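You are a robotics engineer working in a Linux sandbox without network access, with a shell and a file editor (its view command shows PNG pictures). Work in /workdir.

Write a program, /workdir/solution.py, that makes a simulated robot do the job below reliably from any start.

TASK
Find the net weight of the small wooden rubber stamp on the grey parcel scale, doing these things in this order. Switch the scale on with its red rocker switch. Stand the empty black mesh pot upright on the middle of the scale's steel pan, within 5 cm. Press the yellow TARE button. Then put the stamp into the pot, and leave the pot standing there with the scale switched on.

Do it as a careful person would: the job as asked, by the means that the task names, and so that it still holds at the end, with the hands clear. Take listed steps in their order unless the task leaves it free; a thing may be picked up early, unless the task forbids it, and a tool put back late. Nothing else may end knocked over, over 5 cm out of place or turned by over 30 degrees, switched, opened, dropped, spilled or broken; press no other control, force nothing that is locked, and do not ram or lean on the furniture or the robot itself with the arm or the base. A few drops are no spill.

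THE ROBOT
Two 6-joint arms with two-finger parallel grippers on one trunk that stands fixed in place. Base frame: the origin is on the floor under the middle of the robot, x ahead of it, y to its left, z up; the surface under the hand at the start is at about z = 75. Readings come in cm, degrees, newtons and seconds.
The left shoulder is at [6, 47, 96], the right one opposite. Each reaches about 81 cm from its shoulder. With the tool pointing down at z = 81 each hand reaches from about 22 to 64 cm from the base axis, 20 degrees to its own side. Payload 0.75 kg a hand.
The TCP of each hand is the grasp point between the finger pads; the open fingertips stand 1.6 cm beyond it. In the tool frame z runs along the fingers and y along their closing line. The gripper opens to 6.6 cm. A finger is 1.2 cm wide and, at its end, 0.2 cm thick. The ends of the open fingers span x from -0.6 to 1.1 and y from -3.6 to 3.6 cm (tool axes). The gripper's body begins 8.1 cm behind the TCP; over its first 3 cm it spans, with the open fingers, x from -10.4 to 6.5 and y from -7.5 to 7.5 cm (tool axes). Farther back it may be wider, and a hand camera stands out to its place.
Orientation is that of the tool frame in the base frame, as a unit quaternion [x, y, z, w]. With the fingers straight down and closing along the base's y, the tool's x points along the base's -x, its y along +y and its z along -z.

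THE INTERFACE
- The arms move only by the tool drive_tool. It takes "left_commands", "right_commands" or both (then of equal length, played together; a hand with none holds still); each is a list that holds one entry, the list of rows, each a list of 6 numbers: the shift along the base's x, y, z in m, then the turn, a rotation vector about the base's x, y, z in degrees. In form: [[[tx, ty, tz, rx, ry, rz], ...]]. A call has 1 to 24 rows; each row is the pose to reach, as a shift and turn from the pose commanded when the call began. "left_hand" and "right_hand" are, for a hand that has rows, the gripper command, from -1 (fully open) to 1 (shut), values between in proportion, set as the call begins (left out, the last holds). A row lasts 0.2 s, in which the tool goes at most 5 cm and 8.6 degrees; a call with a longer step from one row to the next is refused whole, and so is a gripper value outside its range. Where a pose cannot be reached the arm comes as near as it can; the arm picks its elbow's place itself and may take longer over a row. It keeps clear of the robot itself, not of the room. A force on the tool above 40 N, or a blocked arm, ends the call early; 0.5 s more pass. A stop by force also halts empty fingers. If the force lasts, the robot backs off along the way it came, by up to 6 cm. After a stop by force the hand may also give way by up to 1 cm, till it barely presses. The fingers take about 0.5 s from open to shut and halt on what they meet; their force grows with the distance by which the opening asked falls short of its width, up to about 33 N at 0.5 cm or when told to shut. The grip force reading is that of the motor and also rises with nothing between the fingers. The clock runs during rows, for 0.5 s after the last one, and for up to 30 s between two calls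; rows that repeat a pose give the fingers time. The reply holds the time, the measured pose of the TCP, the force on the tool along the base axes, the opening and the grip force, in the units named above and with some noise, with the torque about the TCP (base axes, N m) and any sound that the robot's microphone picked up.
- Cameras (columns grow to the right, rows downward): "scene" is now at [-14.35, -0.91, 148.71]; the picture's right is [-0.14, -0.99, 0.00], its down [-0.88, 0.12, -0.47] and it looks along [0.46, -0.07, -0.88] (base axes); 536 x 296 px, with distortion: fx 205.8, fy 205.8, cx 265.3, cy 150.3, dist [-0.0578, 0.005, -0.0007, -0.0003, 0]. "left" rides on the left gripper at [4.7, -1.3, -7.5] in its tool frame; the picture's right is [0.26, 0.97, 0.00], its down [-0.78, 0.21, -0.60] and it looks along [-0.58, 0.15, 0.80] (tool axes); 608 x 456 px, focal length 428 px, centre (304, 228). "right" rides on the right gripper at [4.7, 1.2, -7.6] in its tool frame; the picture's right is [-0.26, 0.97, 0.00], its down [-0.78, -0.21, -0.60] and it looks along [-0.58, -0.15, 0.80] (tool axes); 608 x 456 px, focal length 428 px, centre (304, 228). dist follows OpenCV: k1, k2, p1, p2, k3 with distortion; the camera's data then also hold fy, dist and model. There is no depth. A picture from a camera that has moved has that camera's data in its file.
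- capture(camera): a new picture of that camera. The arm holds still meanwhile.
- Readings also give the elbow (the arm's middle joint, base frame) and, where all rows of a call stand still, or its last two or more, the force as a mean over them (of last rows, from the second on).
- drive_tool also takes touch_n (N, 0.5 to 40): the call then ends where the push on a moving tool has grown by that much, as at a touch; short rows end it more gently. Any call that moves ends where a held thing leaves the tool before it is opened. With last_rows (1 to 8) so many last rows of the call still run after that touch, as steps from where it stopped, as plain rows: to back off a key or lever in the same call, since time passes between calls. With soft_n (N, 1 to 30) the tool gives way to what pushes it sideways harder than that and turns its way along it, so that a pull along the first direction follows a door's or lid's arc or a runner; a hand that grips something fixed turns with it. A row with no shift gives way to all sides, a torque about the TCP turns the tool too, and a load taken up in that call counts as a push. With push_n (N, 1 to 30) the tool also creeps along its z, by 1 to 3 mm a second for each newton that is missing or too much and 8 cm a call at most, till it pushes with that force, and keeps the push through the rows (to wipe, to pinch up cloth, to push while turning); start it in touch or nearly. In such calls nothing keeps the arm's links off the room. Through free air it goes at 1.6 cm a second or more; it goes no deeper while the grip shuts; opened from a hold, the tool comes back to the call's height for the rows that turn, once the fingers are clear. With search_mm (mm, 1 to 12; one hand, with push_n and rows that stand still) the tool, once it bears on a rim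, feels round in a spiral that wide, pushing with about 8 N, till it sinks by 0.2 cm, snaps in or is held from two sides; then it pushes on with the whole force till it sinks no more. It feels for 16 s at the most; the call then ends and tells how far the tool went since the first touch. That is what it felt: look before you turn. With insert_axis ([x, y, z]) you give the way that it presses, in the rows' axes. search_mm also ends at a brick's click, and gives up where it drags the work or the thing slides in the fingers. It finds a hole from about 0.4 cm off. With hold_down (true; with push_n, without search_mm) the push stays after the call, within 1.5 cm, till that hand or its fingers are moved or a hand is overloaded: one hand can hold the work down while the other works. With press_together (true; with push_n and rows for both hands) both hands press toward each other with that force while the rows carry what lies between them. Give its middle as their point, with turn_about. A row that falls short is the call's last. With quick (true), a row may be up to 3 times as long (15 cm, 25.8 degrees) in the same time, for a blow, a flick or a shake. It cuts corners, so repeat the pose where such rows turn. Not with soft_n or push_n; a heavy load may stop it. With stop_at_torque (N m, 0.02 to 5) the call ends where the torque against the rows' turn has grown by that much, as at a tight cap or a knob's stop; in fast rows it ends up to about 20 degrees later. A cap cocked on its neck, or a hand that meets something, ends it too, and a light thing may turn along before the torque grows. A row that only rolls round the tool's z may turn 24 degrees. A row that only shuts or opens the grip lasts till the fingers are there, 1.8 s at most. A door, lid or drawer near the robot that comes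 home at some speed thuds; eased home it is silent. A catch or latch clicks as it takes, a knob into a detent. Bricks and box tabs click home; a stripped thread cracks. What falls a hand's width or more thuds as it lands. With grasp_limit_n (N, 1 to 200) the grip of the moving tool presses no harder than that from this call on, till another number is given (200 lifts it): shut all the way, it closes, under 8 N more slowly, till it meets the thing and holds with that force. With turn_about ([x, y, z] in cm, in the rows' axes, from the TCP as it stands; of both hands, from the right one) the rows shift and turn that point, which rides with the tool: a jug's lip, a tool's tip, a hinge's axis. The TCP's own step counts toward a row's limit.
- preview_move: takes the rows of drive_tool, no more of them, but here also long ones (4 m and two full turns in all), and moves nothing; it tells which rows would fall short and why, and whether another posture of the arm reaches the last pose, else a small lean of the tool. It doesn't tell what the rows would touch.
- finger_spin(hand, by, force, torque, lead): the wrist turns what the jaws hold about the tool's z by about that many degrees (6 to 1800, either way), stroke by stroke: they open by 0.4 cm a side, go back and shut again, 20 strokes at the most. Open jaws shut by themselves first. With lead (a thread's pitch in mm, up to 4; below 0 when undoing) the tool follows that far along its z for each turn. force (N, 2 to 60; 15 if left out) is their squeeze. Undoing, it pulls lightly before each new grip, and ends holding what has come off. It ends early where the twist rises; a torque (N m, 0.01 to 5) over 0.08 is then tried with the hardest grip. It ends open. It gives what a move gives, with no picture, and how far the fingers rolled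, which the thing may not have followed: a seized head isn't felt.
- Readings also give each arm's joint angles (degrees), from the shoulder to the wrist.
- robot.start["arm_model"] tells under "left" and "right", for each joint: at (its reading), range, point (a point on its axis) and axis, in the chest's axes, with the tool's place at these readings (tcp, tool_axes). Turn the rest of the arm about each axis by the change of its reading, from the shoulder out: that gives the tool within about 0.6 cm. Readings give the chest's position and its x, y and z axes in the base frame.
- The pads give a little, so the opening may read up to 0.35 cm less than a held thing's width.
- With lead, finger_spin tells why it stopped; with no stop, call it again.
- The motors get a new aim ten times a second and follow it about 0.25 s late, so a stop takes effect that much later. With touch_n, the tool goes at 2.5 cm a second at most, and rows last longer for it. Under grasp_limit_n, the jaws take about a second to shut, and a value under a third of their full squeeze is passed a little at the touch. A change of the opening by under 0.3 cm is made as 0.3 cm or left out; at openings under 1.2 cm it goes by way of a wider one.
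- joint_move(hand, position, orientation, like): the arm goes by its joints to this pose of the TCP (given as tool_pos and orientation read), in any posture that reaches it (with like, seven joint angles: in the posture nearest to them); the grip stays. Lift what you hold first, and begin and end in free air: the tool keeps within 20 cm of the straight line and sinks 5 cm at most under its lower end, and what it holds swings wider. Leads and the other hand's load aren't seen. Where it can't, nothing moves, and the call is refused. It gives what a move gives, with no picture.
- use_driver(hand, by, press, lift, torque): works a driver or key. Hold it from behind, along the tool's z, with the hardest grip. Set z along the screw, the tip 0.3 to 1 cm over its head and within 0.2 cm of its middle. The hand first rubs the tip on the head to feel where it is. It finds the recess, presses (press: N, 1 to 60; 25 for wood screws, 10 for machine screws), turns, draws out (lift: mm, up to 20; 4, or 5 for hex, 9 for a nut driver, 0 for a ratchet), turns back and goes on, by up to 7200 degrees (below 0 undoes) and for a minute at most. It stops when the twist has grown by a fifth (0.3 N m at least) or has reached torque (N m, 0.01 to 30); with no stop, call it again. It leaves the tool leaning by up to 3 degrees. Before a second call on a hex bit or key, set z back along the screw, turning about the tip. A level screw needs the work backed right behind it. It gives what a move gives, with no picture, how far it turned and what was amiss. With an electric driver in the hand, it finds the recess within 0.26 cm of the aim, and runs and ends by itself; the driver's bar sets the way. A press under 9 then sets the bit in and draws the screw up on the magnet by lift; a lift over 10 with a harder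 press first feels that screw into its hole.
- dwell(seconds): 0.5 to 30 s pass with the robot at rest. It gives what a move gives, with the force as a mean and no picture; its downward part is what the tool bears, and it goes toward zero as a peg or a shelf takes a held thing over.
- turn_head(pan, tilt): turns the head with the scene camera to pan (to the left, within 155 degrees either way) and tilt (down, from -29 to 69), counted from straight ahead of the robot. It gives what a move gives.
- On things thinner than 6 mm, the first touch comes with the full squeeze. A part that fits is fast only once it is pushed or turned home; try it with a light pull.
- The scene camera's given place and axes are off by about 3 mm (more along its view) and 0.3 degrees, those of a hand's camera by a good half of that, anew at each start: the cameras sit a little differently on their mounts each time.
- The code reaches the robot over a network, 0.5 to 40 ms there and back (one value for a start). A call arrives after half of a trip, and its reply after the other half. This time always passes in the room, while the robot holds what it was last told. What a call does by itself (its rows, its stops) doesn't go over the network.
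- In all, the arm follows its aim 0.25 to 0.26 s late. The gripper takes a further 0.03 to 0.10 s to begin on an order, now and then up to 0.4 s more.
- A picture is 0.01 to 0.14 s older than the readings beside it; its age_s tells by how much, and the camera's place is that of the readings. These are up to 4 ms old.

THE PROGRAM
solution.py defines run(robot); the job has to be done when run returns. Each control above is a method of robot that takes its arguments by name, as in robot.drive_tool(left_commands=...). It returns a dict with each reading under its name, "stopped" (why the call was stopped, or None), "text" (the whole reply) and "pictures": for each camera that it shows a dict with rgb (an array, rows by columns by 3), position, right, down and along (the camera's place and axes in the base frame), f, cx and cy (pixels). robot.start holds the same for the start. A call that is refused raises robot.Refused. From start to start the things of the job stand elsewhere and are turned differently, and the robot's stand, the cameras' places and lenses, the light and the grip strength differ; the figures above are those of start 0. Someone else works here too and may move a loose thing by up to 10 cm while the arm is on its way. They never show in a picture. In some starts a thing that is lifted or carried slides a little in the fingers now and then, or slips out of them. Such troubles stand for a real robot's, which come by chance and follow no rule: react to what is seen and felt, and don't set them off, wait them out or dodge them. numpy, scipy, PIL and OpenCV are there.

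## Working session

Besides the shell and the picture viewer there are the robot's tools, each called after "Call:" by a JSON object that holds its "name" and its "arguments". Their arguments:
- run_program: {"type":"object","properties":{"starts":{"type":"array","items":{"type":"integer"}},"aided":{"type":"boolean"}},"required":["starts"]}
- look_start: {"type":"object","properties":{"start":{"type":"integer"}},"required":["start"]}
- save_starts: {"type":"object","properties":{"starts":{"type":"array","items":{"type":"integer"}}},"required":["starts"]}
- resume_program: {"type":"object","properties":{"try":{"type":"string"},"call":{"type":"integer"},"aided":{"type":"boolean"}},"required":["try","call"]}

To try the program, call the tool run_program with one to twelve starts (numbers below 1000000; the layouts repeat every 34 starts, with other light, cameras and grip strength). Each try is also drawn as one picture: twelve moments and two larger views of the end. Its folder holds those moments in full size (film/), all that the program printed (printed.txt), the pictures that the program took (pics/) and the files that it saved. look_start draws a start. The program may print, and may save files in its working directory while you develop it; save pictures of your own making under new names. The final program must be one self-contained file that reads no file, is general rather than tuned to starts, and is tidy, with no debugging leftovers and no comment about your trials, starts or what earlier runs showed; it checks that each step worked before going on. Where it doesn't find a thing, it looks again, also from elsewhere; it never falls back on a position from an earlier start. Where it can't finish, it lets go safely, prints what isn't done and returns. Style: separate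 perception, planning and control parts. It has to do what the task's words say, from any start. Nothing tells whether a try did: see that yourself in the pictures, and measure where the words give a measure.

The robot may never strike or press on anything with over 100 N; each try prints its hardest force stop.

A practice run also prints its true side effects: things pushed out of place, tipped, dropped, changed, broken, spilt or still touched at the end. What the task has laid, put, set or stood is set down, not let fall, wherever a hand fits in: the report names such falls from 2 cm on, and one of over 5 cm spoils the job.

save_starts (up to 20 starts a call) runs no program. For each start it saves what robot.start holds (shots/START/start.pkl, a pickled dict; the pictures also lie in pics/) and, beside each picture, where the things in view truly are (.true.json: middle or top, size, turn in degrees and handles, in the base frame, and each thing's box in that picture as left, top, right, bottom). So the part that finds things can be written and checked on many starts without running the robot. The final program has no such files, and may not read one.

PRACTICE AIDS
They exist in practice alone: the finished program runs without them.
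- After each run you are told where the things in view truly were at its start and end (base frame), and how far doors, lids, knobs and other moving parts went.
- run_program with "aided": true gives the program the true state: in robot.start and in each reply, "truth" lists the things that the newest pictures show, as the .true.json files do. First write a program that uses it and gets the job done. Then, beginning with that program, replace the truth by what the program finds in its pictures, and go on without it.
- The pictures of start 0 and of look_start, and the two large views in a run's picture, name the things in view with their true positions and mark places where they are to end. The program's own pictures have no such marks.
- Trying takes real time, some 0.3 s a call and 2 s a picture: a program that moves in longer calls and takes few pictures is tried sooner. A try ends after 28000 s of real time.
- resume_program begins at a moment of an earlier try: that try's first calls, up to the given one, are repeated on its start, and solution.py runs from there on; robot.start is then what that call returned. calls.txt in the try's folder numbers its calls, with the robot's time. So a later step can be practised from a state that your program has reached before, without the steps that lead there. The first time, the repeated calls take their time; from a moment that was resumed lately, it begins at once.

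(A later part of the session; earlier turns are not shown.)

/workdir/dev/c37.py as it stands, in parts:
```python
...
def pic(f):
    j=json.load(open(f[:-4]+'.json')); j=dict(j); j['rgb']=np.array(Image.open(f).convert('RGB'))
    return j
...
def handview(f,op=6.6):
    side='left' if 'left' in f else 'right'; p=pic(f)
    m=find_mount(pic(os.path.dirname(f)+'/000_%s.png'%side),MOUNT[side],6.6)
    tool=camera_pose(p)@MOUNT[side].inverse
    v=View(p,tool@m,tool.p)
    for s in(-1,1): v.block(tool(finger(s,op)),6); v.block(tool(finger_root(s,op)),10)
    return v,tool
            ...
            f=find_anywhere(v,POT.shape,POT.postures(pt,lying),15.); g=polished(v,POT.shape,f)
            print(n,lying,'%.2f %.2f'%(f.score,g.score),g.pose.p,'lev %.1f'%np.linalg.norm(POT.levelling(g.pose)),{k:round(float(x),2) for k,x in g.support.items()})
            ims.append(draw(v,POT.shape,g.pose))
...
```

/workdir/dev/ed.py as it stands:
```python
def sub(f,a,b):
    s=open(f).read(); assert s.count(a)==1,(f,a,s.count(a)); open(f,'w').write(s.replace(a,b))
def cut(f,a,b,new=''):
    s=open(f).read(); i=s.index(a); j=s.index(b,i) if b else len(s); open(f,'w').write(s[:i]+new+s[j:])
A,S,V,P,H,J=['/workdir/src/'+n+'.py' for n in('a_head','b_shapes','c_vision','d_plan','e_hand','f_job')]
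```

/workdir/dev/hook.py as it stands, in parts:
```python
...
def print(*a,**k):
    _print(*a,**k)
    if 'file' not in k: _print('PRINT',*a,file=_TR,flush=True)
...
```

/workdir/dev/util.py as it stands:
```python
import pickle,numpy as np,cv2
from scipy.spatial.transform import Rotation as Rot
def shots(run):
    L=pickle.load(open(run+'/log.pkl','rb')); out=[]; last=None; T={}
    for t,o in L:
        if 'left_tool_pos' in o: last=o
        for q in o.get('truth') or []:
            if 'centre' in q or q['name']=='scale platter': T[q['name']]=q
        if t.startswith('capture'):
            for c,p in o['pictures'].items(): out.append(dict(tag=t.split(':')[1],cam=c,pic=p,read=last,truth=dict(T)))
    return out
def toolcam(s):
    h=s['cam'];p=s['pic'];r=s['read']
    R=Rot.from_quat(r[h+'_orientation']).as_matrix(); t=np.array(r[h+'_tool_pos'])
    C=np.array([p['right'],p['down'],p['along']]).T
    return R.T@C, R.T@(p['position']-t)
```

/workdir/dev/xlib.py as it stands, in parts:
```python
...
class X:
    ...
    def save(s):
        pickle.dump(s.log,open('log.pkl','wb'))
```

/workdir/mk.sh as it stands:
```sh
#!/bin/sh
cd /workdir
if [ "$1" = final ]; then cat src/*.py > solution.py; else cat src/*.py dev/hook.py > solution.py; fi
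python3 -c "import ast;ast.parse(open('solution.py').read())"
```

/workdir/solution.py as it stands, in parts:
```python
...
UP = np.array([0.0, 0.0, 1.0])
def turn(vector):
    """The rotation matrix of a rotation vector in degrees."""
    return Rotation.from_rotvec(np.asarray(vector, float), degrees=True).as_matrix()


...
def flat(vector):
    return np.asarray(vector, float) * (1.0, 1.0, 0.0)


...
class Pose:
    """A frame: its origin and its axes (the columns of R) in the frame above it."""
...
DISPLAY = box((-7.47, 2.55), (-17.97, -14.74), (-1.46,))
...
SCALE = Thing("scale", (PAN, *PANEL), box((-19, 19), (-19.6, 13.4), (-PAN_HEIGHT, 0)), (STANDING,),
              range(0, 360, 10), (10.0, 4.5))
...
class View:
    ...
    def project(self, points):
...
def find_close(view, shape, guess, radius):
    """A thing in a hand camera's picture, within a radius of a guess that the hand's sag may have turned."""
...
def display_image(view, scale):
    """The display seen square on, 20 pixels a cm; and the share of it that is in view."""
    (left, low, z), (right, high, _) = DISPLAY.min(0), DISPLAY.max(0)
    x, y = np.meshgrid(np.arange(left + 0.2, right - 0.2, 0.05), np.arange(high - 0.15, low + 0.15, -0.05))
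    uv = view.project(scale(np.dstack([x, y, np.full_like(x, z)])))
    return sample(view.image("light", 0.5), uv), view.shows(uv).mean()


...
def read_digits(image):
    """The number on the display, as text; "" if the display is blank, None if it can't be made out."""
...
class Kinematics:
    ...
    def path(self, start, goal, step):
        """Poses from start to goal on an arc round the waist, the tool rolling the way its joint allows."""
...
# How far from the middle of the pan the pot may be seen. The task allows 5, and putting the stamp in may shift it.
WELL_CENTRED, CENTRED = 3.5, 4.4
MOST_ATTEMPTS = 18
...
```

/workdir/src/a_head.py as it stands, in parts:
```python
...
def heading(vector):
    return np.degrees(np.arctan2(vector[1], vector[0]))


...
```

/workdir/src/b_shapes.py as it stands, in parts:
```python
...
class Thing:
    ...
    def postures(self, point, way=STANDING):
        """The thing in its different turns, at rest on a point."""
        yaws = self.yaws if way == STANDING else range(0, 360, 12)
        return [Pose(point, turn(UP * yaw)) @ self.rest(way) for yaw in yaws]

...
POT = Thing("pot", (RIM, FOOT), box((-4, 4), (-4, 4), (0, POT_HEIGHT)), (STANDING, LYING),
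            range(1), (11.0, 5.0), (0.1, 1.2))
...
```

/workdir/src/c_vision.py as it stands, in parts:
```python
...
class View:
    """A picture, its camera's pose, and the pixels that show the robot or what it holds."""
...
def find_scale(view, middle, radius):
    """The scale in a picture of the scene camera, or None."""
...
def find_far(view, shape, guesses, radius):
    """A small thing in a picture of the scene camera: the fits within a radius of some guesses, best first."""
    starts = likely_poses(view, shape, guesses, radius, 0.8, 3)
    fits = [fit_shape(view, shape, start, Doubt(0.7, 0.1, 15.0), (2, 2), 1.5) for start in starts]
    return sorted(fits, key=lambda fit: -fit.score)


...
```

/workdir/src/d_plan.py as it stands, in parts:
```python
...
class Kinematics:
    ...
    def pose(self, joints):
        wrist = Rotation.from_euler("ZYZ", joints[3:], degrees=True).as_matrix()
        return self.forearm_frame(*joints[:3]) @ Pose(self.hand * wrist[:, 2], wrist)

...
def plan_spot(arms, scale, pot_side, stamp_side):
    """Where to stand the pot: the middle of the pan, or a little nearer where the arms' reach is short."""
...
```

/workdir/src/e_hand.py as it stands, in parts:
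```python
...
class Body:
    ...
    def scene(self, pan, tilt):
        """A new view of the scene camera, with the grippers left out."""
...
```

```bash
cd /workdir && ls runs/064_start437 runs/064_start437/film | tr '\n' ' '; cat dev/lib.py | head -40; cd dev; cat > c59.py <<'E'
from c37 import *
import glob
from multiprocessing import Pool
T={408:(39.9,3.7,40.1,3.0),409:(46.5,8.4,46.4,7.7),410:(40.5,-.7,40.4,-.2),411:(33,-4.9,34.2,-4.9),412:(41.3,5.4,41.1,5.8),413:(50.6,.4,48.5,2),414:(56.5,-1.9,54.4,-1.2),415:(44.2,-3.9,42.6,-2.1),416:(39.5,-7.7,37.8,-5.3),417:(46.7,1.7,44.9,2.2),418:(47.2,3.4,45.8,3.2),419:(46.2,5.2,45,4.7),
420:(58.3,3.6,56.5,5.7),421:(43.5,15.3,41.6,12.9),422:(43.7,2.1,43.1,2.5),423:(58.8,-.3,55.6,-.1),424:(52.6,-2.6,50.8,-.1),425:(53.2,2.3,50.5,3.4),426:(47.8,9.6,45,7.7),427:(38.8,-2.9,37.7,-1.1),428:(55,.4,53.4,.8),429:(43.6,-1.9,42.6,-.4),430:(52,5,49.4,5.2),431:(50.3,8.3,47.5,5.8),
432:(51.3,-7.3,50.6,-5.5),433:(57,5,54.3,4.7),434:(60.1,2.8,56.5,2.7),435:(40.9,-2.4,39.8,-1.1),436:(60.5,1.2,57.4,4),437:(54.4,6.8,50.1,8.5),438:(45.4,6.1,44.3,6.9),439:(40.4,8.8,38.8,8.3),440:(45.4,-7.1,45.1,-4.3),441:(39.6,7.8,38.6,7.7)}
class A:
    def __init__(s,y): s.shoulder=np.array([6,y,96.])
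def one(s):
    t=T[s]; d=glob.glob('/workdir/runs/06[234]_start%d'%s)[0]; offs=[]
    for f in sorted(glob.glob(d+'/pics/*scene.png'))[2:]:
        v=View(pic(f))
        if abs(heading(v.camera.R[:,2]))>5: continue
        sc=find_scale(v,np.array([t[0],t[1],80.8]),4)
        if not sc: continue
        g=find_far(v,POT.shape,POT.postures(sc.p),7)[0]
        if g.score>.7: offs.append((g.pose.p-sc.p)[:2])
    spot=plan_spot({'left':A(47),'right':A(-47)},sc,'right','left')-sc.p
    tr=np.array(t[2:])-t[:2]
    return '%d spot %s seen %s | true %s %.1f  err %s'%(s,np.round(spot[:2],1),' '.join(str(np.round(o,1)) for o in offs),np.round(tr,1),np.linalg.norm(tr),np.round(offs[-1]-tr,1))
with Pool(4) as p:
    for r in p.map(one,sorted(T)): print(r)
E
python3 c59.py
```

```text
runs/064_start437: calls.txt film film.png pics printed.txt solution.py  runs/064_start437/film: 00_0s.png 01_16s.png 02_44s.png 03_67s.png 04_83s.png 05_100s.png 06_126s.png 07_135s.png 08_174s.png 09_196s.png 10_231s.png 11_268s.png import sys,os; sys.path.insert(0,'/workdir/dev')
from util import *
import glob as _g
exec(compile(''.join(open(f).read() for f in sorted(_g.glob('/workdir/src/*.py'))),'src','exec'))
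np.set_printoptions(precision=2,suppress=True,linewidth=200)
def toolpose(s):
    h=s['cam'];r=s['read']; return Pose(np.array(r[h+'_tool_pos']),Rot.from_quat(r[h+'_orientation']).as_matrix())
def hview(s,mask=True):
    T=toolpose(s); v=View(s['pic'],pivot=T.p); op=s['read'][s['cam']+'_opening']
    if mask:
        for sg in(-1,1): v.block(T(finger(sg,op)),12); v.block(T(finger_root(sg,op)),12)
    return v
def truepose(T,name):
    if name=='scale': t=T['scale platter']; return Pose(np.array(t['top']),turn(UP*t['yaw']))
    t=T['pen pot' if name=='pot' else 'rubber stamp']; return Pose(np.array(t['centre'][:2]+[t['foot_top_z'][0]]),turn(UP*t['yaw']))
def draw(v,shape,pose,im=None,col=(255,0,255),k=1):
    if im is None:
        im=v.rgb.astype(np.uint8).copy(); im[v.blocked>0]=im[v.blocked>0]//2+np.uint8([50,0,0])
        if k!=1: im=cv2.resize(im,None,fx=k,fy=k,interpolation=cv2.INTER_CUBIC)
    for part,P,N in outline(v,shape,pose,5):
        for u,n in zip(v.project(pose(P)),N):
            u=(u+.5)*k-.5
            if abs(u).max()<5000: cv2.circle(im,tuple(np.round(u).astype(int)),1,col,-1)
    return im
def save(ims,out='m0.png',cols=4,scale=1.):
    h=max(i.shape[0] for i in ims);w=max(i.shape[1] for i in ims); cols=min(cols,len(ims))
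    W=np.zeros((h*((len(ims)+cols-1)//cols),w*cols,3),np.uint8)
    for k,i in enumerate(ims): W[(k//cols)*h:(k//cols)*h+i.shape[0],(k%cols)*w:(k%cols)*w+i.shape[1]]=i
    cv2.imwrite('/workdir/'+out,cv2.resize(W,None,fx=scale,fy=scale,interpolation=cv2.INTER_AREA)[...,::-1])
def startshots(s):
    import json
    d=pickle.load(open(f'/workdir/shots/{s}/start.pkl','rb')); T={}
    for c in ['scene','left','right']:
        for t in json.load(open(f'/workdir/shots/{s}/pics/000_{c}.true.json'))['things']:
            if 'centre' in t or t['name']=='scale platter': T[t['name']]=t
    return {c:dict(cam=c,pic=d['pictures'][c],read=d,truth=T,tag='start') for c in d['pictures']}
def loadfit(f):
    d=pickle.load(open(f,'rb'))
    un=lambda x: Pose(x[1],x[2]) if isinstance(x,tuple) and x and isinstance(x[0],str) and x[0]=='Pose' else Doubt(*x[1:]) if isinstance(x,tuple) and x and isinstance(x[0],str) and x[0]=='Doubt' else [un(y) for y in x] if isinstance(x,list) else x
    v=View(dict(rgb=d['rgb'],f=d['focal'][0],fy=d['focal'][1],cx=d['centre'][0]+.5,cy=d['centre'][1]+.5,dist=d['dist']),un(d['cam']),d['pivot'])
408 spot [0. 0.] seen [ 1.  -0.8] [ 1.  -0.9] [ 1.  -0.8] [ 1.  -0.8] [ 0.4 -0.7] | true [ 0.2 -0.7] 0.7  err [ 0.2 -0. ]
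409 spot [-0.9 -1.1] seen [-0.1 -1.2] [-0.1 -1.2] [-0.1 -1.2] [-0.1 -1.2] [-0.  -0.6] | true [-0.1 -0.7] 0.7  err [0.1 0.1]
410 spot [-0.2  0.5] seen [-0.2  0.4] [-0.2  0.4] [-0.2  0.4] [-0.2  0.4] [-0.2  0.4] | true [-0.1  0.5] 0.5  err [-0.1 -0.1]
411 spot [0.  0.2] seen [ 0.4 -0.9] [ 0.4 -0.9] [ 0.4 -0.9] [ 0.4 -0.9] [ 1.4 -0.1] | true [1.2 0. ] 1.2  err [ 0.2 -0.1]
412 spot [-0.2 -0.2] seen [-0.2  0. ] [-0.2  0.1] [-0.2  0. ] [-0.2  0.1] [-0.2  0.1] [-0.2  0.1] [-0.2  0. ] [-0.2  0. ] [-0.2  0.1] [-0.2  0.1] [0.  0.3] | true [-0.2  0.4] 0.4  err [ 0.2 -0.1]
413 spot [-1.8  1.4] seen [-1.8  1.4] [-1.8  1.4] [-1.8  1.4] [-1.8  1.4] [-2.   1.6] | true [-2.1  1.6] 2.6  err [ 0.1 -0. ]
414 spot [-1.8  1.4] seen [-1.8  0.7] [-1.8  0.7] [-1.8  0.6] [-1.8  0.6] [-1.8  0.7] | true [-2.1  0.7] 2.2  err [0.3 0. ]
415 spot [-1.4  1.8] seen [-1.2  1.4] [-1.2  1.4] [-1.2  1.4] [-1.2  1.4] [-1.2  1.7] | true [-1.6  1.8] 2.4  err [ 0.4 -0.1]
416 spot [-1.4  1.8] seen [-1.7  1.9] [-1.7  1.9] [-1.7  1.9] [-1.7  1.9] [-1.5  2.4] | true [-1.7  2.4] 2.9  err [ 0.2 -0. ]
417 spot [-1.1  0.7] seen [-1.3  0.1] [-1.3  0.1] [-1.3  0.1] [-1.3  0.1] [-1.6  0.6] | true [-1.8  0.5] 1.9  err [0.2 0.1]
418 spot [-1.1  0. ] seen [-0.6 -0.5] [-0.6 -0.5] [-0.6 -0.5] [-0.6 -0.5] [-1.2 -0.2] | true [-1.4 -0.2] 1.4  err [ 0.2 -0. ]
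419 spot [-0.7 -0.9] seen [-0.  -0.6] [-0.  -0.6] [-0.  -0.6] [-0.  -0.6] [-0.8 -0.6] | true [-1.2 -0.5] 1.3  err [ 0.4 -0.1]
420 spot [-2.1  0.9] seen [-3.6  2.6] [-3.6  2.6] [-2.2  1.8] [-2.2  1.8] [-2.2  1.8] [-2.2  1.8] [-1.6  2. ] | true [-1.8  2.1] 2.8  err [ 0.2 -0.1]
421 spot [-1.4 -1.8] seen [-1.3 -2.8] [-1.3 -2.8] [-1.3 -2.8] [-1.3 -2.8] [-1.6 -2.4] | true [-1.9 -2.4] 3.1  err [0.3 0. ]
422 spot [0. 0.] seen [-0.5  0.1] [-0.5  0.1] [-0.5  0.1] [-0.5  0.1] [-0.6  0.4] | true [-0.6  0.4] 0.7  err [-0.  0.]
423 spot [-2.1  0.9] seen [-2.9 -0.1] [-2.9 -0.1] [-2.9 -0.1] [-2.9 -0.1] [-3.1  0.2] | true [-3.2  0.2] 3.2  err [0.1 0. ]
424 spot [-1.8  1.4] seen [-1.9  2. ] [-1.9  2.1] [-1.9  2. ] [-1.9  2. ] [-1.7  2.5] | true [-1.8  2.5] 3.1  err [ 0.1 -0. ]
425 spot [-2.1  0.9] seen [-2.1  1. ] [-2.1  1. ] [-2.1  1. ] [-2.1  1. ] [-2.6  1. ] | true [-2.7  1.1] 2.9  err [ 0.1 -0.1]
426 spot [-1.1 -1.6] seen [-2.4 -2.2] [-2.4 -2.2] [-2.4 -2.2] [-2.4 -2.2] [-2.7 -1.7] | true [-2.8 -1.9] 3.4  err [0.1 0.2]
427 spot [-0.2  0.5] seen [-0.1  1.2] [-0.1  1.2] [-0.1  1.2] [-0.1  1.2] [-0.7  1.7] | true [-1.1  1.8] 2.1  err [ 0.4 -0.1]
428 spot [-1.8  1.4] seen [-1.8  0.1] [-1.8  0.1] [-1.8  0.1] [-1.8  0.1] [-1.4  0.5] | true [-1.6  0.4] 1.6  err [0.2 0.1]
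429 spot [-1.1  1.4] seen [-1.   1.2] [-1.   1.2] [-1.   1.2] [-1.   1.2] [-0.6  1.4] | true [-1.   1.5] 1.8  err [ 0.4 -0.1]
430 spot [-2.3  0. ] seen [-2.  -0.1] [-2.  -0.1] [-2.  -0.1] [-2.  -0.1] [-2.3  0.1] | true [-2.6  0.2] 2.6  err [ 0.3 -0.1]
431 spot [-1.6 -1.4] seen [-1.8 -2.5] [-1.8 -2.5] [-1.8 -2.5] [-1.8 -2.5] [-2.3 -2.5] | true [-2.8 -2.5] 3.8  err [ 0.5 -0. ]
432 spot [-1.4  1.8] seen [-0.5  1.7] [-0.5  1.7] [-0.5  1.7] [-0.5  1.7] [-0.4  1.7] | true [-0.7  1.8] 1.9  err [ 0.3 -0.1]
433 spot [-2.3  0. ] seen [-2.5 -0.8] [-2.5 -0.8] [-2.5 -0.8] [-2.5 -0.8] [-2.4 -0.3] | true [-2.7 -0.3] 2.7  err [ 0.3 -0. ]
434 spot [-2.1  0.9] seen [-2.9 -0.3] [-2.9 -0.3] [-2.9 -0.3] [-2.9 -0.3] [-3.5 -0.1] | true [-3.6 -0.1] 3.6  err [ 0.1 -0. ]
435 spot [-0.7  0.9] seen [-0.5  1. ] [-0.5  1. ] [-0.5  1. ] [-0.5  1. ] [-0.8  1.3] | true [-1.1  1.3] 1.7  err [0.3 0. ]
436 spot [-2.1  0.9] seen [-2.6  2.1] [-2.6  2.1] [-2.6  2.1] [-2.6  2.2] [-2.9  2.8] | true [-3.1  2.8] 4.2  err [ 0.2 -0. ]
437 spot [-2.3  0. ] seen [-3.6  0.7] [-3.6  0.7] [-3.6  0.7] [-3.6  0.7] [-4.   1.7] | true [-4.3  1.7] 4.6  err [0.3 0. ]
438 spot [-0.7 -0.9] seen [-0.6  0.3] [-0.6  0.3] [-0.6  0.3] [-0.6  0.3] [-0.6  0.8] | true [-1.1  0.8] 1.4  err [0.5 0. ]
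439 spot [-0.5 -0.7] seen [-1.3 -0.5] [-1.3 -0.5] [-1.3 -0.5] [-1.3 -0.5] [-1.4 -0.5] | true [-1.6 -0.5] 1.7  err [0.2 0. ]
440 spot [-1.4  1.8] seen [-0.9  2.2] [-0.9  2.2] [-0.9  2.2] [-0.9  2.2] [0.  2.8] | true [-0.3  2.8] 2.8  err [ 0.3 -0. ]
441 spot [-0.2 -0.5] seen [-0.9 -0.1] [-0.9 -0.1] [-0.9 -0.1] [-0.9 -0.1] [-1.  -0.1] | true [-1.  -0.1] 1.0  err [ 0. -0.]
```

```bash
cd /workdir && python3 - <<'E'
import sys; sys.path.insert(0,'dev')
from ed import *
sub(J,"WELL_CENTRED, CENTRED = 3.5, 4.4","WELL_CENTRED, CENTRED = 3.0, 4.4")
E
./mk.sh final && cp solution.py dev/final_v6.py && diff dev/final_v5.py solution.py
```

```text
1522c1522
< WELL_CENTRED, CENTRED = 3.5, 4.4
---
> WELL_CENTRED, CENTRED = 3.0, 4.4
```

Call:
{"name": "run_program", "arguments": {"starts": [448,454,455,457,458,460,462,465,467,468,470,471]}}

```text
start 448: the program ran to its end; ended at 232 s after 154 calls; force stops 0; side effects: none; picture: runs/065_start448/film.png
truly, at the start (base frame, cm): scale switch middle [37.0, 5.2, 79.6], turned to -8.0 degrees (shut -8.0, open 8.0); pen pot middle [46.5, -29.8, 79.9], turned 177.0 degrees; scale platter top [56.5, -1.9, 81.0], turned -148.0 degrees; tare button middle [42.5, 8.7, 79.6], slid to -0.0 (shut 0.0, open 0.3); rubber stamp middle [40.3, 34.4, 78.7], turned -91.0 degrees; pen pot top [46.5, -29.8, 75.4], turned 177.0 degrees; parcel scale middle [54.9, 0.7, 78.1], turned -148.0 degrees; sleeve offcut middle [66.3, -35.6, 74.5], turned -90.0 degrees
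truly, at the end (base frame, cm): scale switch middle [37.0, 5.2, 79.6], turned to 8.0 degrees (shut -8.0, open 8.0); pen pot middle [54.4, -0.8, 85.9], turned 178.0 degrees; scale platter top [56.5, -1.9, 81.0], turned -148.0 degrees; tare button middle [42.5, 8.7, 79.6], slid to -0.0 (shut 0.0, open 0.3); rubber stamp middle [54.4, -0.8, 85.1], turned -88.0 degrees; pen pot top [54.5, -0.7, 81.4], turned 178.0 degrees; marker pen middle [45.0, 50.0, 75.9], turned -90.0 degrees
truly, parts that move: scale switch turns from -8 (shut) to 8 (open) degrees: -8 at the start, -8 to 8 on the way, 8 at the end; tare button slides from 0 (shut) to 3 (open) mm: -0 at the start, -0 to 2.3 on the way, -0 at the end; pressure roller turns from 0 (shut) to 360 (open) degrees: 0 at the start, 0 to 0 on the way, 0 at the end; tape hub turns from 0 (shut) to 360 (open) degrees: 0 at the start, 0 to 0 on the way, 0 at the end; tape brake turns from 0 (shut) to 7 (open) degrees: -0 at the start, -0 to -0 on the way, -0 at the end
The stamp's net weight is 35 g.

start 454: the program ran to its end; ended at 354 s after 200 calls; force stops 0; side effects: none; picture: runs/065_start454/film.png
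truly, at the start (base frame, cm): scale switch middle [43.2, 17.7, 79.6], turned to -8.0 degrees (shut -8.0, open 8.0); pen pot middle [56.0, -28.8, 79.9], turned 169.0 degrees; scale platter top [58.3, 3.6, 81.0], turned -171.0 degrees; tare button middle [49.6, 18.8, 79.6], slid to -0.0 (shut 0.0, open 0.3); rubber stamp middle [44.3, 41.5, 78.7], turned 47.0 degrees; pen pot top [56.0, -28.8, 75.4], turned 169.0 degrees; parcel scale middle [57.9, 6.6, 78.1], turned -171.0 degrees; sleeve snippet middle [60.8, 33.6, 75.1], turned -90.0 degrees
truly, at the end (base frame, cm): scale switch middle [43.1, 17.7, 79.6], turned to 8.0 degrees (shut -8.0, open 8.0); pen pot middle [57.0, 5.5, 85.9], turned -168.0 degrees; scale platter top [58.3, 3.6, 81.0], turned -171.0 degrees; tare button middle [49.6, 18.8, 79.6], slid to -0.0 (shut 0.0, open 0.3); rubber stamp middle [56.9, 5.3, 85.1], turned 36.0 degrees; marker pen middle [45.0, 55.0, 75.9], turned -90.0 degrees
truly, parts that move: scale switch turns from -8 (shut) to 8 (open) degrees: -8 at the start, -8 to 8 on the way, 8 at the end; tare button slides from 0 (shut) to 3 (open) mm: -0 at the start, -0 to 1.9 on the way, -0 at the end; pressure roller turns from 0 (shut) to 360 (open) degrees: 0 at the start, 0 to 0 on the way, 0 at the end; tape hub turns from 0 (shut) to 360 (open) degrees: 0 at the start, 0 to 0 on the way, 0 at the end; tape brake turns from 0 (shut) to 7 (open) degrees: -0 at the start, -0 to -0 on the way, -0 at the end
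Setback: the pot stands too far from the middle of the pan.
The stamp's net weight is 35 g.

start 455: the program ran to its end; ended at 264 s after 160 calls; force stops 0; side effects: none; picture: runs/065_start455/film.png
truly, at the start (base frame, cm): scale switch middle [28.5, 1.0, 79.5], turned to -8.0 degrees (shut -8.0, open 8.0); pen pot middle [40.0, -18.7, 79.9], turned 36.0 degrees; scale platter top [43.5, 15.3, 80.8], turned -84.0 degrees; tare button middle [27.8, 7.4, 79.5], slid to -0.0 (shut 0.0, open 0.3); rubber stamp middle [51.7, 44.4, 78.7], turned -11.0 degrees; parcel scale middle [40.5, 15.0, 77.9], turned -84.0 degrees
truly, at the end (base frame, cm): scale switch middle [28.5, 0.9, 79.5], turned to 8.0 degrees (shut -8.0, open 8.0); pen pot middle [41.7, 13.7, 85.7], turned 55.0 degrees; scale platter top [43.5, 15.3, 80.8], turned -84.0 degrees; tare button middle [27.8, 7.4, 79.5], slid to -0.0 (shut 0.0, open 0.3); rubber stamp middle [41.6, 13.6, 84.9], turned -56.0 degrees; pen pot top [41.7, 13.7, 81.2], turned 55.0 degrees; marker pen middle [45.0, 55.0, 75.9], turned -90.0 degrees; parcel scale middle [40.5, 15.0, 77.9], turned -84.0 degrees
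truly, parts that move: scale switch turns from -8 (shut) to 8 (open) degrees: -8 at the start, -8 to 8 on the way, 8 at the end; tare button slides from 0 (shut) to 3 (open) mm: -0 at the start, -0 to 3 on the way, -0 at the end; short carton flap turns from 0 (shut) to 120 (open) degrees: 120 at the start, 120 to 120 on the way, 120 at the end
The stamp's net weight is 35 g.

start 457: the program ran to its end; ended at 256 s after 166 calls; force stops 0; side effects: none; picture: runs/065_start457/film.png
truly, at the start (base frame, cm): scale switch middle [45.7, -16.4, 79.8], turned to -8.0 degrees (shut -8.0, open 8.0); pen pot middle [34.4, -32.8, 79.9], turned 84.0 degrees; scale platter top [58.8, -0.3, 81.0], turned -77.0 degrees; tare button middle [44.3, -10.1, 79.7], slid to -0.0 (shut 0.0, open 0.3); rubber stamp middle [42.0, 27.4, 78.7], turned 33.0 degrees; pen pot top [34.4, -32.8, 75.4], turned 84.0 degrees; parcel scale middle [55.9, -1.0, 78.1], turned -77.0 degrees; sleeve snippet middle [60.8, 23.6, 75.1], turned -90.0 degrees
truly, at the end (base frame, cm): scale switch middle [45.7, -16.4, 79.8], turned to 8.0 degrees (shut -8.0, open 8.0); pen pot middle [58.9, 1.2, 85.9], turned 111.0 degrees; tare button middle [44.3, -10.1, 79.7], slid to -0.0 (shut 0.0, open 0.3); rubber stamp middle [59.0, 1.0, 85.1], turned 48.0 degrees; marker pen middle [45.0, 45.0, 75.9], turned -90.0 degrees
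truly, parts that move: scale switch turns from -8 (shut) to 8 (open) degrees: -8 at the start, -8 to 8 on the way, 8 at the end; tare button slides from 0 (shut) to 3 (open) mm: -0 at the start, -0 to 2.2 on the way, -0 at the end; pressure roller turns from 0 (shut) to 360 (open) degrees: 0 at the start, 0 to 0 on the way, 0 at the end; tape hub turns from 0 (shut) to 360 (open) degrees: 0 at the start, 0 to 0 on the way, 0 at the end; tape brake turns from 0 (shut) to 7 (open) degrees: -0 at the start, -0 to -0 on the way, -0 at the end
The stamp's net weight is 35 g.

start 458: the program ran to its end; ended at 333 s after 200 calls; force stops 0; side effects: none; picture: runs/065_start458/film.png
truly, at the start (base frame, cm): scale switch middle [34.6, -12.9, 79.6], turned to -8.0 degrees (shut -8.0, open 8.0); pen pot middle [29.2, -29.1, 79.9], turned -176.0 degrees; scale platter top [52.6, -2.6, 81.0], turned -98.0 degrees; tare button middle [35.5, -6.5, 79.6], slid to -0.0 (shut 0.0, open 0.3); rubber stamp middle [41.6, 28.8, 78.7], turned -82.0 degrees; parcel scale middle [49.7, -2.2, 78.1], turned -98.0 degrees; sleeve offcut middle [56.3, -35.6, 74.5], turned -90.0 degrees; sleeve offcut middle [58.5, -35.9, 74.7], turned -90.0 degrees
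truly, at the end (base frame, cm): scale switch middle [34.6, -12.9, 79.6], turned to 8.0 degrees (shut -8.0, open 8.0); pen pot middle [49.8, -1.2, 85.9], turned -153.0 degrees; scale platter top [52.6, -2.6, 81.0], turned -98.0 degrees; tare button middle [35.5, -6.5, 79.6], slid to -0.0 (shut 0.0, open 0.3); rubber stamp middle [49.8, -1.4, 85.1], turned -133.0 degrees; pen pot top [49.8, -1.2, 81.4], turned -153.0 degrees; marker pen middle [35.0, 50.0, 75.9], turned -90.0 degrees; sleeve offcut middle [53.2, -54.8, 75.0], turned -89.0 degrees; sleeve offcut middle [50.5, -61.0, 75.1], turned -90.0 degrees; sleeve offcut middle [57.1, -49.4, 74.7], turned -90.0 degrees; sleeve offcut middle [58.5, -35.9, 74.7], turned -90.0 degrees; sleeve offcut middle [60.4, 47.7, 75.6], turned -90.0 degrees; crumpled tape scrap middle [59.7, 51.8, 75.8], turned -112.0 degrees
truly, parts that move: scale switch turns from -8 (shut) to 8 (open) degrees: -8 at the start, -8 to 8 on the way, 8 at the end; tare button slides from 0 (shut) to 3 (open) mm: -0 at the start, -0 to 2.1 on the way, -0 at the end; pressure roller turns from 0 (shut) to 360 (open) degrees: 0 at the start, 0 to 0 on the way, 0 at the end; tape hub turns from 0 (shut) to 360 (open) degrees: 0 at the start, 0 to 0 on the way, 0 at the end; tape brake turns from 0 (shut) to 7 (open) degrees: -0 at the start, -0 to -0 on the way, -0 at the end
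Setback: the pot isn't where it was seen.
Setback: the pot has slipped out of the fingers.
The stamp's net weight is 35 g.

start 460: the program ran to its end; ended at 282 s after 162 calls; force stops 0; side effects: none; picture: runs/065_start460/film.png
truly, at the start (base frame, cm): scale switch middle [33.8, -5.7, 79.5], turned to -8.0 degrees (shut -8.0, open 8.0); pen pot middle [49.2, -24.6, 79.9], turned -96.0 degrees; scale platter top [47.8, 9.6, 80.8], turned -80.0 degrees; tare button middle [32.7, 0.7, 79.5], slid to -0.0 (shut 0.0, open 0.3); rubber stamp middle [52.3, 42.1, 78.7], turned -169.0 degrees; pen pot top [49.2, -24.6, 75.4], turned -96.0 degrees; parcel scale middle [44.8, 9.1, 77.9], turned -80.0 degrees; sleeve snippet middle [60.8, 33.6, 75.1], turned -90.0 degrees
truly, at the end (base frame, cm): scale switch middle [33.8, -5.7, 79.5], turned to 8.0 degrees (shut -8.0, open 8.0); pen pot middle [46.5, 7.2, 85.7], turned -80.0 degrees; scale platter top [47.8, 9.6, 80.8], turned -80.0 degrees; tare button middle [32.7, 0.7, 79.5], slid to -0.0 (shut 0.0, open 0.3); rubber stamp middle [46.5, 7.4, 84.9], turned 141.0 degrees; pen pot top [46.5, 7.2, 81.2], turned -80.0 degrees; marker pen middle [45.0, 55.0, 75.9], turned -90.0 degrees
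truly, parts that move: scale switch turns from -8 (shut) to 8 (open) degrees: -8 at the start, -8 to 8 on the way, 8 at the end; tare button slides from 0 (shut) to 3 (open) mm: -0 at the start, -0 to 3 on the way, -0 at the end; pressure roller turns from 0 (shut) to 360 (open) degrees: 0 at the start, 0 to 0 on the way, 0 at the end; tape hub turns from 0 (shut) to 360 (open) degrees: 0 at the start, 0 to 0 on the way, 0 at the end
The stamp's net weight is 35 g.

start 462: the program ran to its end; ended at 276 s after 182 calls; force stops 0; side effects: none; picture: runs/065_start462/film.png
truly, at the start (base frame, cm): pen pot middle [46.3, -30.3, 79.9], turned -168.0 degrees; scale platter top [55.0, 0.4, 80.9], turned 117.0 degrees; rubber stamp middle [34.7, 30.9, 78.7], turned 116.0 degrees; pen pot top [46.3, -30.3, 75.4], turned -168.0 degrees; daylight lamp box middle [55.3, 91.0, 86.3], turned -87.0 degrees; parcel scale middle [57.7, 1.8, 78.1], turned 117.0 degrees; marker pen middle [45.0, 50.0, 75.9], turned -90.0 degrees; long carton flap middle [65.7, 99.0, 105.2], turned to 120.0 degrees (shut 0.0, open 120.0); daylight lamp box middle [55.5, 104.0, 86.3], turned -94.0 degrees
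truly, at the end (base frame, cm): scale switch middle [63.8, 19.2, 79.8], turned to 8.0 degrees (shut -8.0, open 8.0); pen pot middle [52.1, 1.3, 85.8], turned -158.0 degrees; scale platter top [55.0, 0.4, 80.9], turned 117.0 degrees; tare button middle [66.8, 13.4, 79.8], slid to -0.0 (shut 0.0, open 0.3); rubber stamp middle [52.3, 1.2, 85.1], turned 128.0 degrees; marker pen middle [45.0, 50.0, 75.9], turned -90.0 degrees
truly, parts that move: long carton flap turns from 0 (shut) to 120 (open) degrees: 120 at the start, 120 to 120 on the way, 120 at the end; pressure roller turns from 0 (shut) to 360 (open) degrees: 0 at the start, 0 to 0 on the way, 0 at the end; scale switch turns from -8 (shut) to 8 (open) degrees: -8 at the start, -8 to 8 on the way, 8 at the end; tare button slides from 0 (shut) to 3 (open) mm: -0 at the start, -0 to 1.1 on the way, -0 at the end; tape hub turns from 0 (shut) to 360 (open) degrees: 0 at the start, 0 to 0 on the way, 0 at the end; tape brake turns from 0 (shut) to 7 (open) degrees: -0 at the start, -0 to -0 on the way, -0 at the end
Setback: the pot has slipped out of the fingers.
The stamp's net weight is 35 g.

start 465: the program ran to its end; ended at 233 s after 159 calls; force stops 0; side effects: none; picture: runs/065_start465/film.png
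truly, at the start (base frame, cm): scale switch middle [63.8, -7.5, 79.8], turned to -8.0 degrees (shut -8.0, open 8.0); pen pot middle [42.1, -31.8, 79.9], turned -14.0 degrees; scale platter top [50.3, 8.3, 81.0], turned 3.0 degrees; tare button middle [57.3, -7.8, 79.8], slid to -0.0 (shut 0.0, open 0.3); rubber stamp middle [44.9, 35.5, 78.7], turned 90.0 degrees; parcel scale middle [50.5, 5.3, 78.1], turned 3.0 degrees; sleeve snippet middle [50.8, 28.6, 75.1], turned -90.0 degrees; sleeve offcut middle [56.3, -35.6, 74.5], turned -90.0 degrees
truly, at the end (base frame, cm): pen pot middle [48.0, 6.6, 85.8], turned -9.0 degrees; scale platter top [50.3, 8.3, 81.0], turned 3.0 degrees; tare button middle [57.3, -7.8, 79.8], slid to -0.0 (shut 0.0, open 0.3); rubber stamp middle [48.4, 6.2, 85.1], turned 52.0 degrees; marker pen middle [35.0, 50.0, 75.9], turned -90.0 degrees; sleeve offcut middle [53.2, -54.8, 75.0], turned -89.0 degrees; sleeve offcut middle [50.5, -61.0, 75.1], turned -90.0 degrees; sleeve offcut middle [57.1, -49.4, 74.7], turned -90.0 degrees; sleeve offcut middle [58.5, -35.9, 74.7], turned -90.0 degrees; sleeve offcut middle [60.4, 47.7, 75.6], turned -90.0 degrees; crumpled tape scrap middle [59.7, 51.8, 75.8], turned -112.0 degrees
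truly, parts that move: scale switch turns from -8 (shut) to 8 (open) degrees: -8 at the start, -8 to 8 on the way, 8 at the end; tare button slides from 0 (shut) to 3 (open) mm: -0 at the start, -0 to 1.8 on the way, -0 at the end; pressure roller turns from 0 (shut) to 360 (open) degrees: 0 at the start, 0 to 0 on the way, 0 at the end; tape hub turns from 0 (shut) to 360 (open) degrees: 0 at the start, 0 to 0 on the way, 0 at the end; tape brake turns from 0 (shut) to 7 (open) degrees: -0 at the start, -0 to -0 on the way, -0 at the end
The stamp's net weight is 35 g.

start 467: the program ran to its end; ended at 319 s after 202 calls; force stops 0; side effects: none; picture: runs/065_start467/film.png
truly, at the start (base frame, cm): scale switch middle [40.6, -7.7, 79.5], turned to -8.0 degrees (shut -8.0, open 8.0); pen pot middle [56.8, -36.0, 79.9], turned 113.0 degrees; scale platter top [57.0, 5.0, 80.8], turned -90.0 degrees; tare button middle [40.6, -1.2, 79.5], slid to -0.0 (shut 0.0, open 0.3); rubber stamp middle [52.7, 28.6, 78.7], turned 64.0 degrees; pen pot top [56.8, -36.0, 75.4], turned 113.0 degrees; parcel scale middle [54.0, 5.0, 77.9], turned -90.0 degrees
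truly, at the end (base frame, cm): pen pot middle [55.2, 7.4, 85.7], turned 143.0 degrees; tare button middle [40.6, -1.2, 79.5], slid to -0.0 (shut 0.0, open 0.3); rubber stamp middle [55.1, 7.4, 84.9], turned 70.0 degrees; marker pen middle [50.0, 50.0, 75.9], turned -90.0 degrees
truly, parts that move: scale switch turns from -8 (shut) to 8 (open) degrees: -8 at the start, -8 to 8 on the way, 8 at the end; tare button slides from 0 (shut) to 3 (open) mm: -0 at the start, -0 to 1.8 on the way, -0 at the end; tape hub turns from 0 (shut) to 360 (open) degrees: 0 at the start, 0 to 0 on the way, 0 at the end; pressure roller turns from 0 (shut) to 360 (open) degrees: 0 at the start, 0 to 0 on the way, 0 at the end
Setback: the pot isn't where it was seen.
Setback: the pot stands too far from the middle of the pan.
The stamp's net weight is 35 g.

start 468: the program ran to its end; ended at 280 s after 173 calls; force stops 0; side effects: none; picture: runs/065_start468/film.png
truly, at the start (base frame, cm): scale switch middle [45.6, -12.0, 79.6], turned to -8.0 degrees (shut -8.0, open 8.0); pen pot middle [38.8, -36.2, 79.9], turned -17.0 degrees; scale platter top [60.1, 2.8, 81.0], turned -82.0 degrees; tare button middle [44.7, -5.6, 79.6], slid to -0.0 (shut 0.0, open 0.3); rubber stamp middle [56.5, 29.1, 78.7], turned 173.0 degrees; pen pot top [38.8, -36.2, 75.4], turned -17.0 degrees; parcel scale middle [57.2, 2.4, 78.1], turned -82.0 degrees
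truly, at the end (base frame, cm): scale switch middle [45.6, -12.0, 79.6], turned to 8.0 degrees (shut -8.0, open 8.0); pen pot middle [56.9, 2.9, 85.9], turned -7.0 degrees; tare button middle [44.7, -5.6, 79.6], slid to -0.0 (shut 0.0, open 0.3); rubber stamp middle [57.2, 2.7, 85.1], turned 172.0 degrees; pen pot top [56.9, 2.9, 81.4], turned -7.0 degrees; marker pen middle [45.0, 50.0, 75.9], turned -90.0 degrees
truly, parts that move: scale switch turns from -8 (shut) to 8 (open) degrees: -8 at the start, -8 to 8 on the way, 8 at the end; tare button slides from 0 (shut) to 3 (open) mm: -0 at the start, -0 to 3 on the way, -0 at the end; pressure roller turns from 0 (shut) to 360 (open) degrees: 0 at the start, 0 to 0 on the way, 0 at the end; tape hub turns from 0 (shut) to 360 (open) degrees: 0 at the start, 0 to 0 on the way, 0 at the end; tape brake turns from 0 (shut) to 7 (open) degrees: -0 at the start, -0 to -0 on the way, -0 at the end
Setback: the pot isn't where it was seen.
The stamp's net weight is 35 g.

start 470: the program ran to its end; ended at 316 s after 195 calls; force stops 0; side effects: none; picture: runs/065_start470/film.png
truly, at the start (base frame, cm): scale switch middle [41.6, -7.3, 79.6], turned to -8.0 degrees (shut -8.0, open 8.0); pen pot middle [44.1, -34.4, 79.9], turned -30.0 degrees; scale platter top [60.5, 1.2, 81.0], turned -104.0 degrees; tare button middle [43.1, -0.9, 79.6], slid to -0.0 (shut 0.0, open 0.3); rubber stamp middle [51.3, 36.4, 78.7], turned 149.0 degrees; pen pot top [44.1, -34.4, 75.4], turned -30.0 degrees; parcel scale middle [57.6, 2.0, 78.1], turned -104.0 degrees
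truly, at the end (base frame, cm): scale switch middle [41.6, -7.3, 79.6], turned to 8.0 degrees (shut -8.0, open 8.0); pen pot middle [59.4, 3.7, 85.9], turned -18.0 degrees; tare button middle [43.1, -0.9, 79.6], slid to -0.0 (shut 0.0, open 0.3); rubber stamp middle [59.3, 3.7, 85.1], turned 99.0 degrees; marker pen middle [45.0, 55.0, 75.9], turned -90.0 degrees
truly, parts that move: scale switch turns from -8 (shut) to 8 (open) degrees: -8 at the start, -8 to 8 on the way, 8 at the end; tare button slides from 0 (shut) to 3 (open) mm: -0 at the start, -0 to 3 on the way, -0 at the end; pressure roller turns from 0 (shut) to 360 (open) degrees: 0 at the start, 0 to 0 on the way, 0 at the end; tape hub turns from 0 (shut) to 360 (open) degrees: 0 at the start, 0 to 0 on the way, 0 at the end; tape brake turns from 0 (shut) to 7 (open) degrees: -0 at the start, -0 to -0 on the way, -0 at the end
Setback: the pot stands too far from the middle of the pan.
The stamp's net weight is 35 g.

start 471: the program ran to its end; ended at 243 s after 153 calls; force stops 0; side effects: none; picture: runs/065_start471/film.png
truly, at the start (base frame, cm): scale switch middle [49.8, 27.0, 79.8], turned to -8.0 degrees (shut -8.0, open 8.0); pen pot middle [31.8, -21.7, 79.9], turned -29.0 degrees; scale platter top [54.4, 6.7, 80.9], turned 155.0 degrees; tare button middle [55.7, 24.2, 79.8], slid to -0.0 (shut 0.0, open 0.3); rubber stamp middle [44.5, 43.6, 78.7], turned -63.0 degrees; parcel scale middle [55.7, 9.5, 78.1], turned 155.0 degrees
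truly, at the end (base frame, cm): scale switch middle [49.8, 27.0, 79.8], turned to 8.0 degrees (shut -8.0, open 8.0); pen pot middle [51.6, 7.2, 85.8], turned -38.0 degrees; scale platter top [54.4, 6.7, 80.9], turned 155.0 degrees; tare button middle [55.7, 24.2, 79.8], slid to -0.0 (shut 0.0, open 0.3); rubber stamp middle [51.6, 7.3, 85.1], turned -75.0 degrees; pen pot top [51.7, 7.2, 81.3], turned -38.0 degrees; marker pen middle [45.0, 55.0, 75.9], turned -90.0 degrees
truly, parts that move: scale switch turns from -8 (shut) to 8 (open) degrees: -8 at the start, -8 to 8 on the way, 8 at the end; tare button slides from 0 (shut) to 3 (open) mm: -0 at the start, -0 to 2.3 on the way, -0 at the end; pressure roller turns from 0 (shut) to 360 (open) degrees: 0 at the start, 0 to 0 on the way, 0 at the end; tape hub turns from 0 (shut) to 360 (open) degrees: 0 at the start, 0 to 0 on the way, 0 at the end; tape brake turns from 0 (shut) to 7 (open) degrees: -0 at the start, -0 to -0 on the way, -0 at the end
The stamp's net weight is 35 g.
```

```bash
cd /workdir/dev; cat > c60.py <<'E'
from c37 import *
import glob
out=[]
g=Pose(np.array((55.0,0.4,80.9)),turn(UP*117))
for f in sorted(glob.glob('/workdir/runs/065_start462/pics/*t.png'))[2:]:
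    v,tool=handview(f)
    uv=v.project(g(DISPLAY.mean(0))[None])
    if np.linalg.norm(flat(tool.p-g(DISPLAY.mean(0))))>14: continue
    fit=find_close(v,SCALE.shape,g,3.5); im,sh=display_image(v,fit.pose)
    if fit.score<.8: continue
    print(f[-13:],'%.2f %.2f'%(fit.score,sh),repr(read_digits(im)))
    im=cv2.resize(v.rgb.astype(np.uint8),(304,228),interpolation=cv2.INTER_AREA); cv2.putText(im,'462 '+os.path.basename(f)[:3],(0,220),0,.5,(255,0,0),1); out.append(im)
out=out[-4:]
while len(out)<4: out.append(out[0]*0)
for d in sorted(glob.glob('/workdir/runs/065_start*')):
    im=np.array(Image.open(sorted(glob.glob(d+'/pics/*scene.png'))[-1]).convert('RGB'))[90:204,190:342]
    im=cv2.resize(im,None,fx=2,fy=2,interpolation=cv2.INTER_CUBIC); cv2.putText(im,d[-3:],(0,220),0,.5,(255,0,0),1); out.append(im)
save(out,'m0.png',4,1.)
E
python3 c60.py; cd ..; cmp solution.py runs/065_start462/solution.py && echo same; grep -n "#" solution.py | grep -v -- "-----" | cut -c1-170
```

```text
/052_left.png 0.97 1.00 '0'
/124_left.png 1.00 0.17 None
/128_left.png 0.86 0.05 None
/151_left.png 0.99 1.00 '0'
/212_left.png 0.95 1.00 '35'
same
86:# Shapes: each thing is a few convex parts in its own frame
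89:# Mixes of red, green, blue and colourfulness in which a part is brighter than what lies around it.
105:    channel: str = None  # None: the part only hides others
110:# The ways in which a thing can rest, as turns from upright. A stamp is propped on one end of its block and its knob.
120:    yaws: range  # the turns about the vertical in which it looks different when it stands
121:    looks: tuple  # the heights over its contact from which a hand looks at it
122:    widths: tuple = None  # the least and the greatest opening of fingers that hold it
195:# The scale: the origin is the middle of the pan's top, the control panel lies toward -y.
198:ROCKER_ON = ROCKER + box((0.95, 0.7, 1.15), (0.0,), (0.15,))  # spots on its ON half, to be tried in turn
208:# The display's bold type: each glyph is one stroke, in half millimetres from the top left of its cell.
225:# The pot and the stamp: the origin is the middle of the foot.
241:# Perception
250:        self.pivot = self.camera.p if pivot is None else pivot  # the camera's errors turn about it
370:    support: dict  # per part, the share of its visible outline that lies on an edge
371:    visible: dict  # per part, the share of its outline that is in view
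372:    score: float  # the mean support of the parts, each counted as far as it is in view
613:# Planning
617:# Shares of the arm's length from shoulder to wrist. The straighter the arm, the more force its friction reads as.
619:TRAVEL_HEIGHT = 22.0  # of the empty tool over the bench
620:CARRY_HEIGHT = 2.5  # of a carried thing's foot over the pan
621:MOST_SHIFT = 2.3  # of the pot's spot from the middle of the pan, for the sake of reach
622:MOST_SLANT = 57.0  # of the fingers that set a thing down; beyond it the gripper's body comes too near the ground
623:CAMERA, CAMERA_PITCH = np.array([4.7, 0.0, -7.5]), 36.0  # a hand camera in the tool frame
624:KNOB_GRIP = np.array([0.3, 0.0, 0.9])  # the knob's widest place in the tool frame
627:BASE_PLATE = box((-40, 18), (-70, 70), (0, 83.2))  # the robot's own, on which its arms stand
628:NO_ROOM = 1000.0  # the cost of a pose in which the gripper would touch something
762:    held: Pose  # in the tool frame
763:    home: np.ndarray  # a free place to set it down on
764:    way: tuple  # in which it is to rest there
836:    depth = 1.5 - angle_between(axes[:, 2], -pot.R[:, 2]) / 40  # slanting fingers bear on less of the curved wall
1000:# Control
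1003:MOST_PUSH = 36.0  # N
1004:BEARING_FORCE = 16.0  # N; more upward force than the joints' friction accounts for
1005:JOINT_PLAY = np.array([0.18, 0.85, 0.32, 0.1, 0.25, 0.15])  # how far each joint's friction holds it behind its aim
1075:        self.command = self.reading  # the sum of all commands; only its changes are used
1109:        if thing is STAMP and is_lying(seen):  # too small to lie level on an uneven bench
1249:SURE, LIKELY, POSSIBLE = 0.78, 0.6, 0.4  # scores of a fit
1250:MOST_TILT = 13.0  # of a resting thing, as a hand sees it
1251:MOST_NEW_TILT = 7.0  # the same, where the hand has hardly moved since its last look
1261:        self.misses = {}  # per thing, where a hand has looked for it in vain
1329:        obscured = hand.load or is_lying(guess)  # by the load, or by its own shadow
1521:# How far from the middle of the pan the pot may be seen. The task allows 5, and putting the stamp in may shift it.
1538:        self.drift = {side: np.zeros(3) for side in self.body.hands}  # how far from its aim it has stood the pot
```

View /workdir/m0.png

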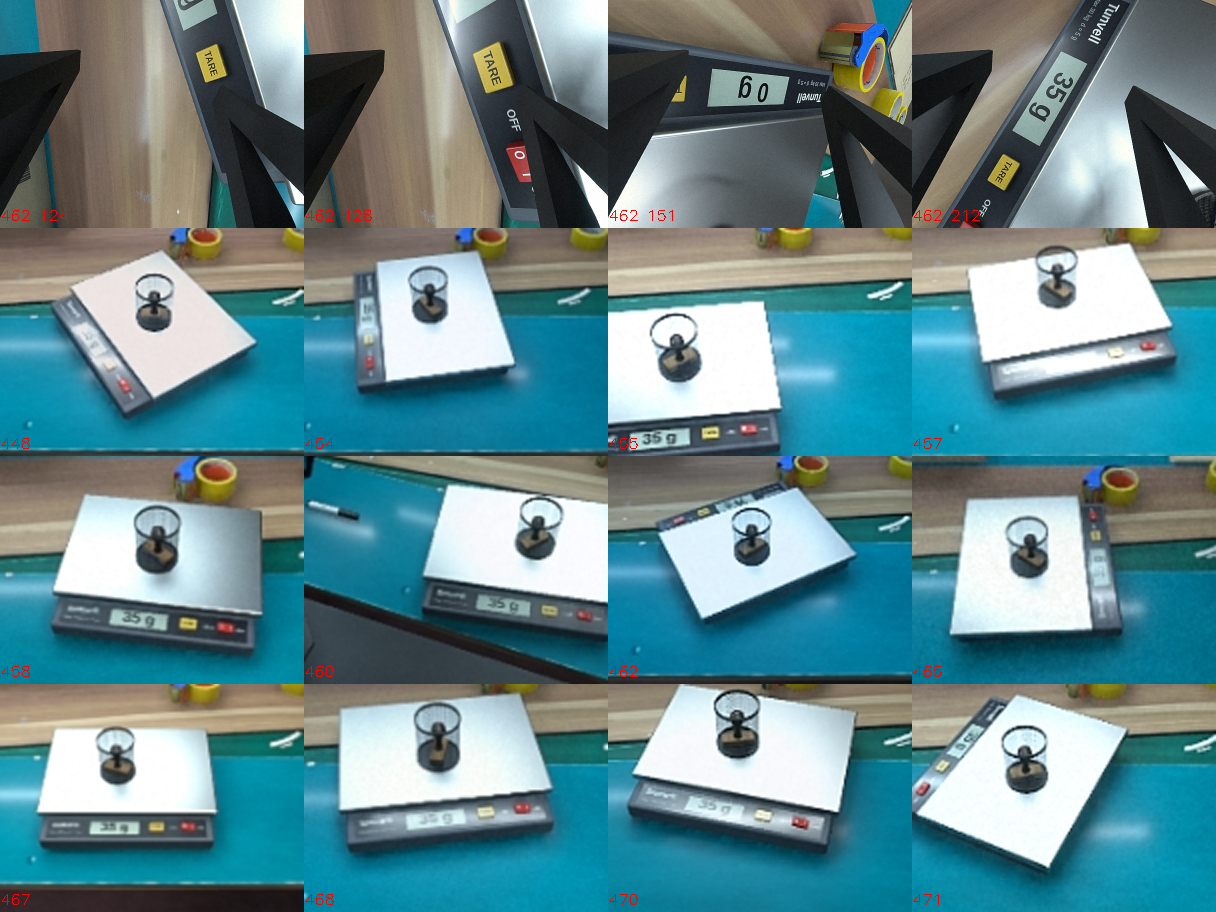

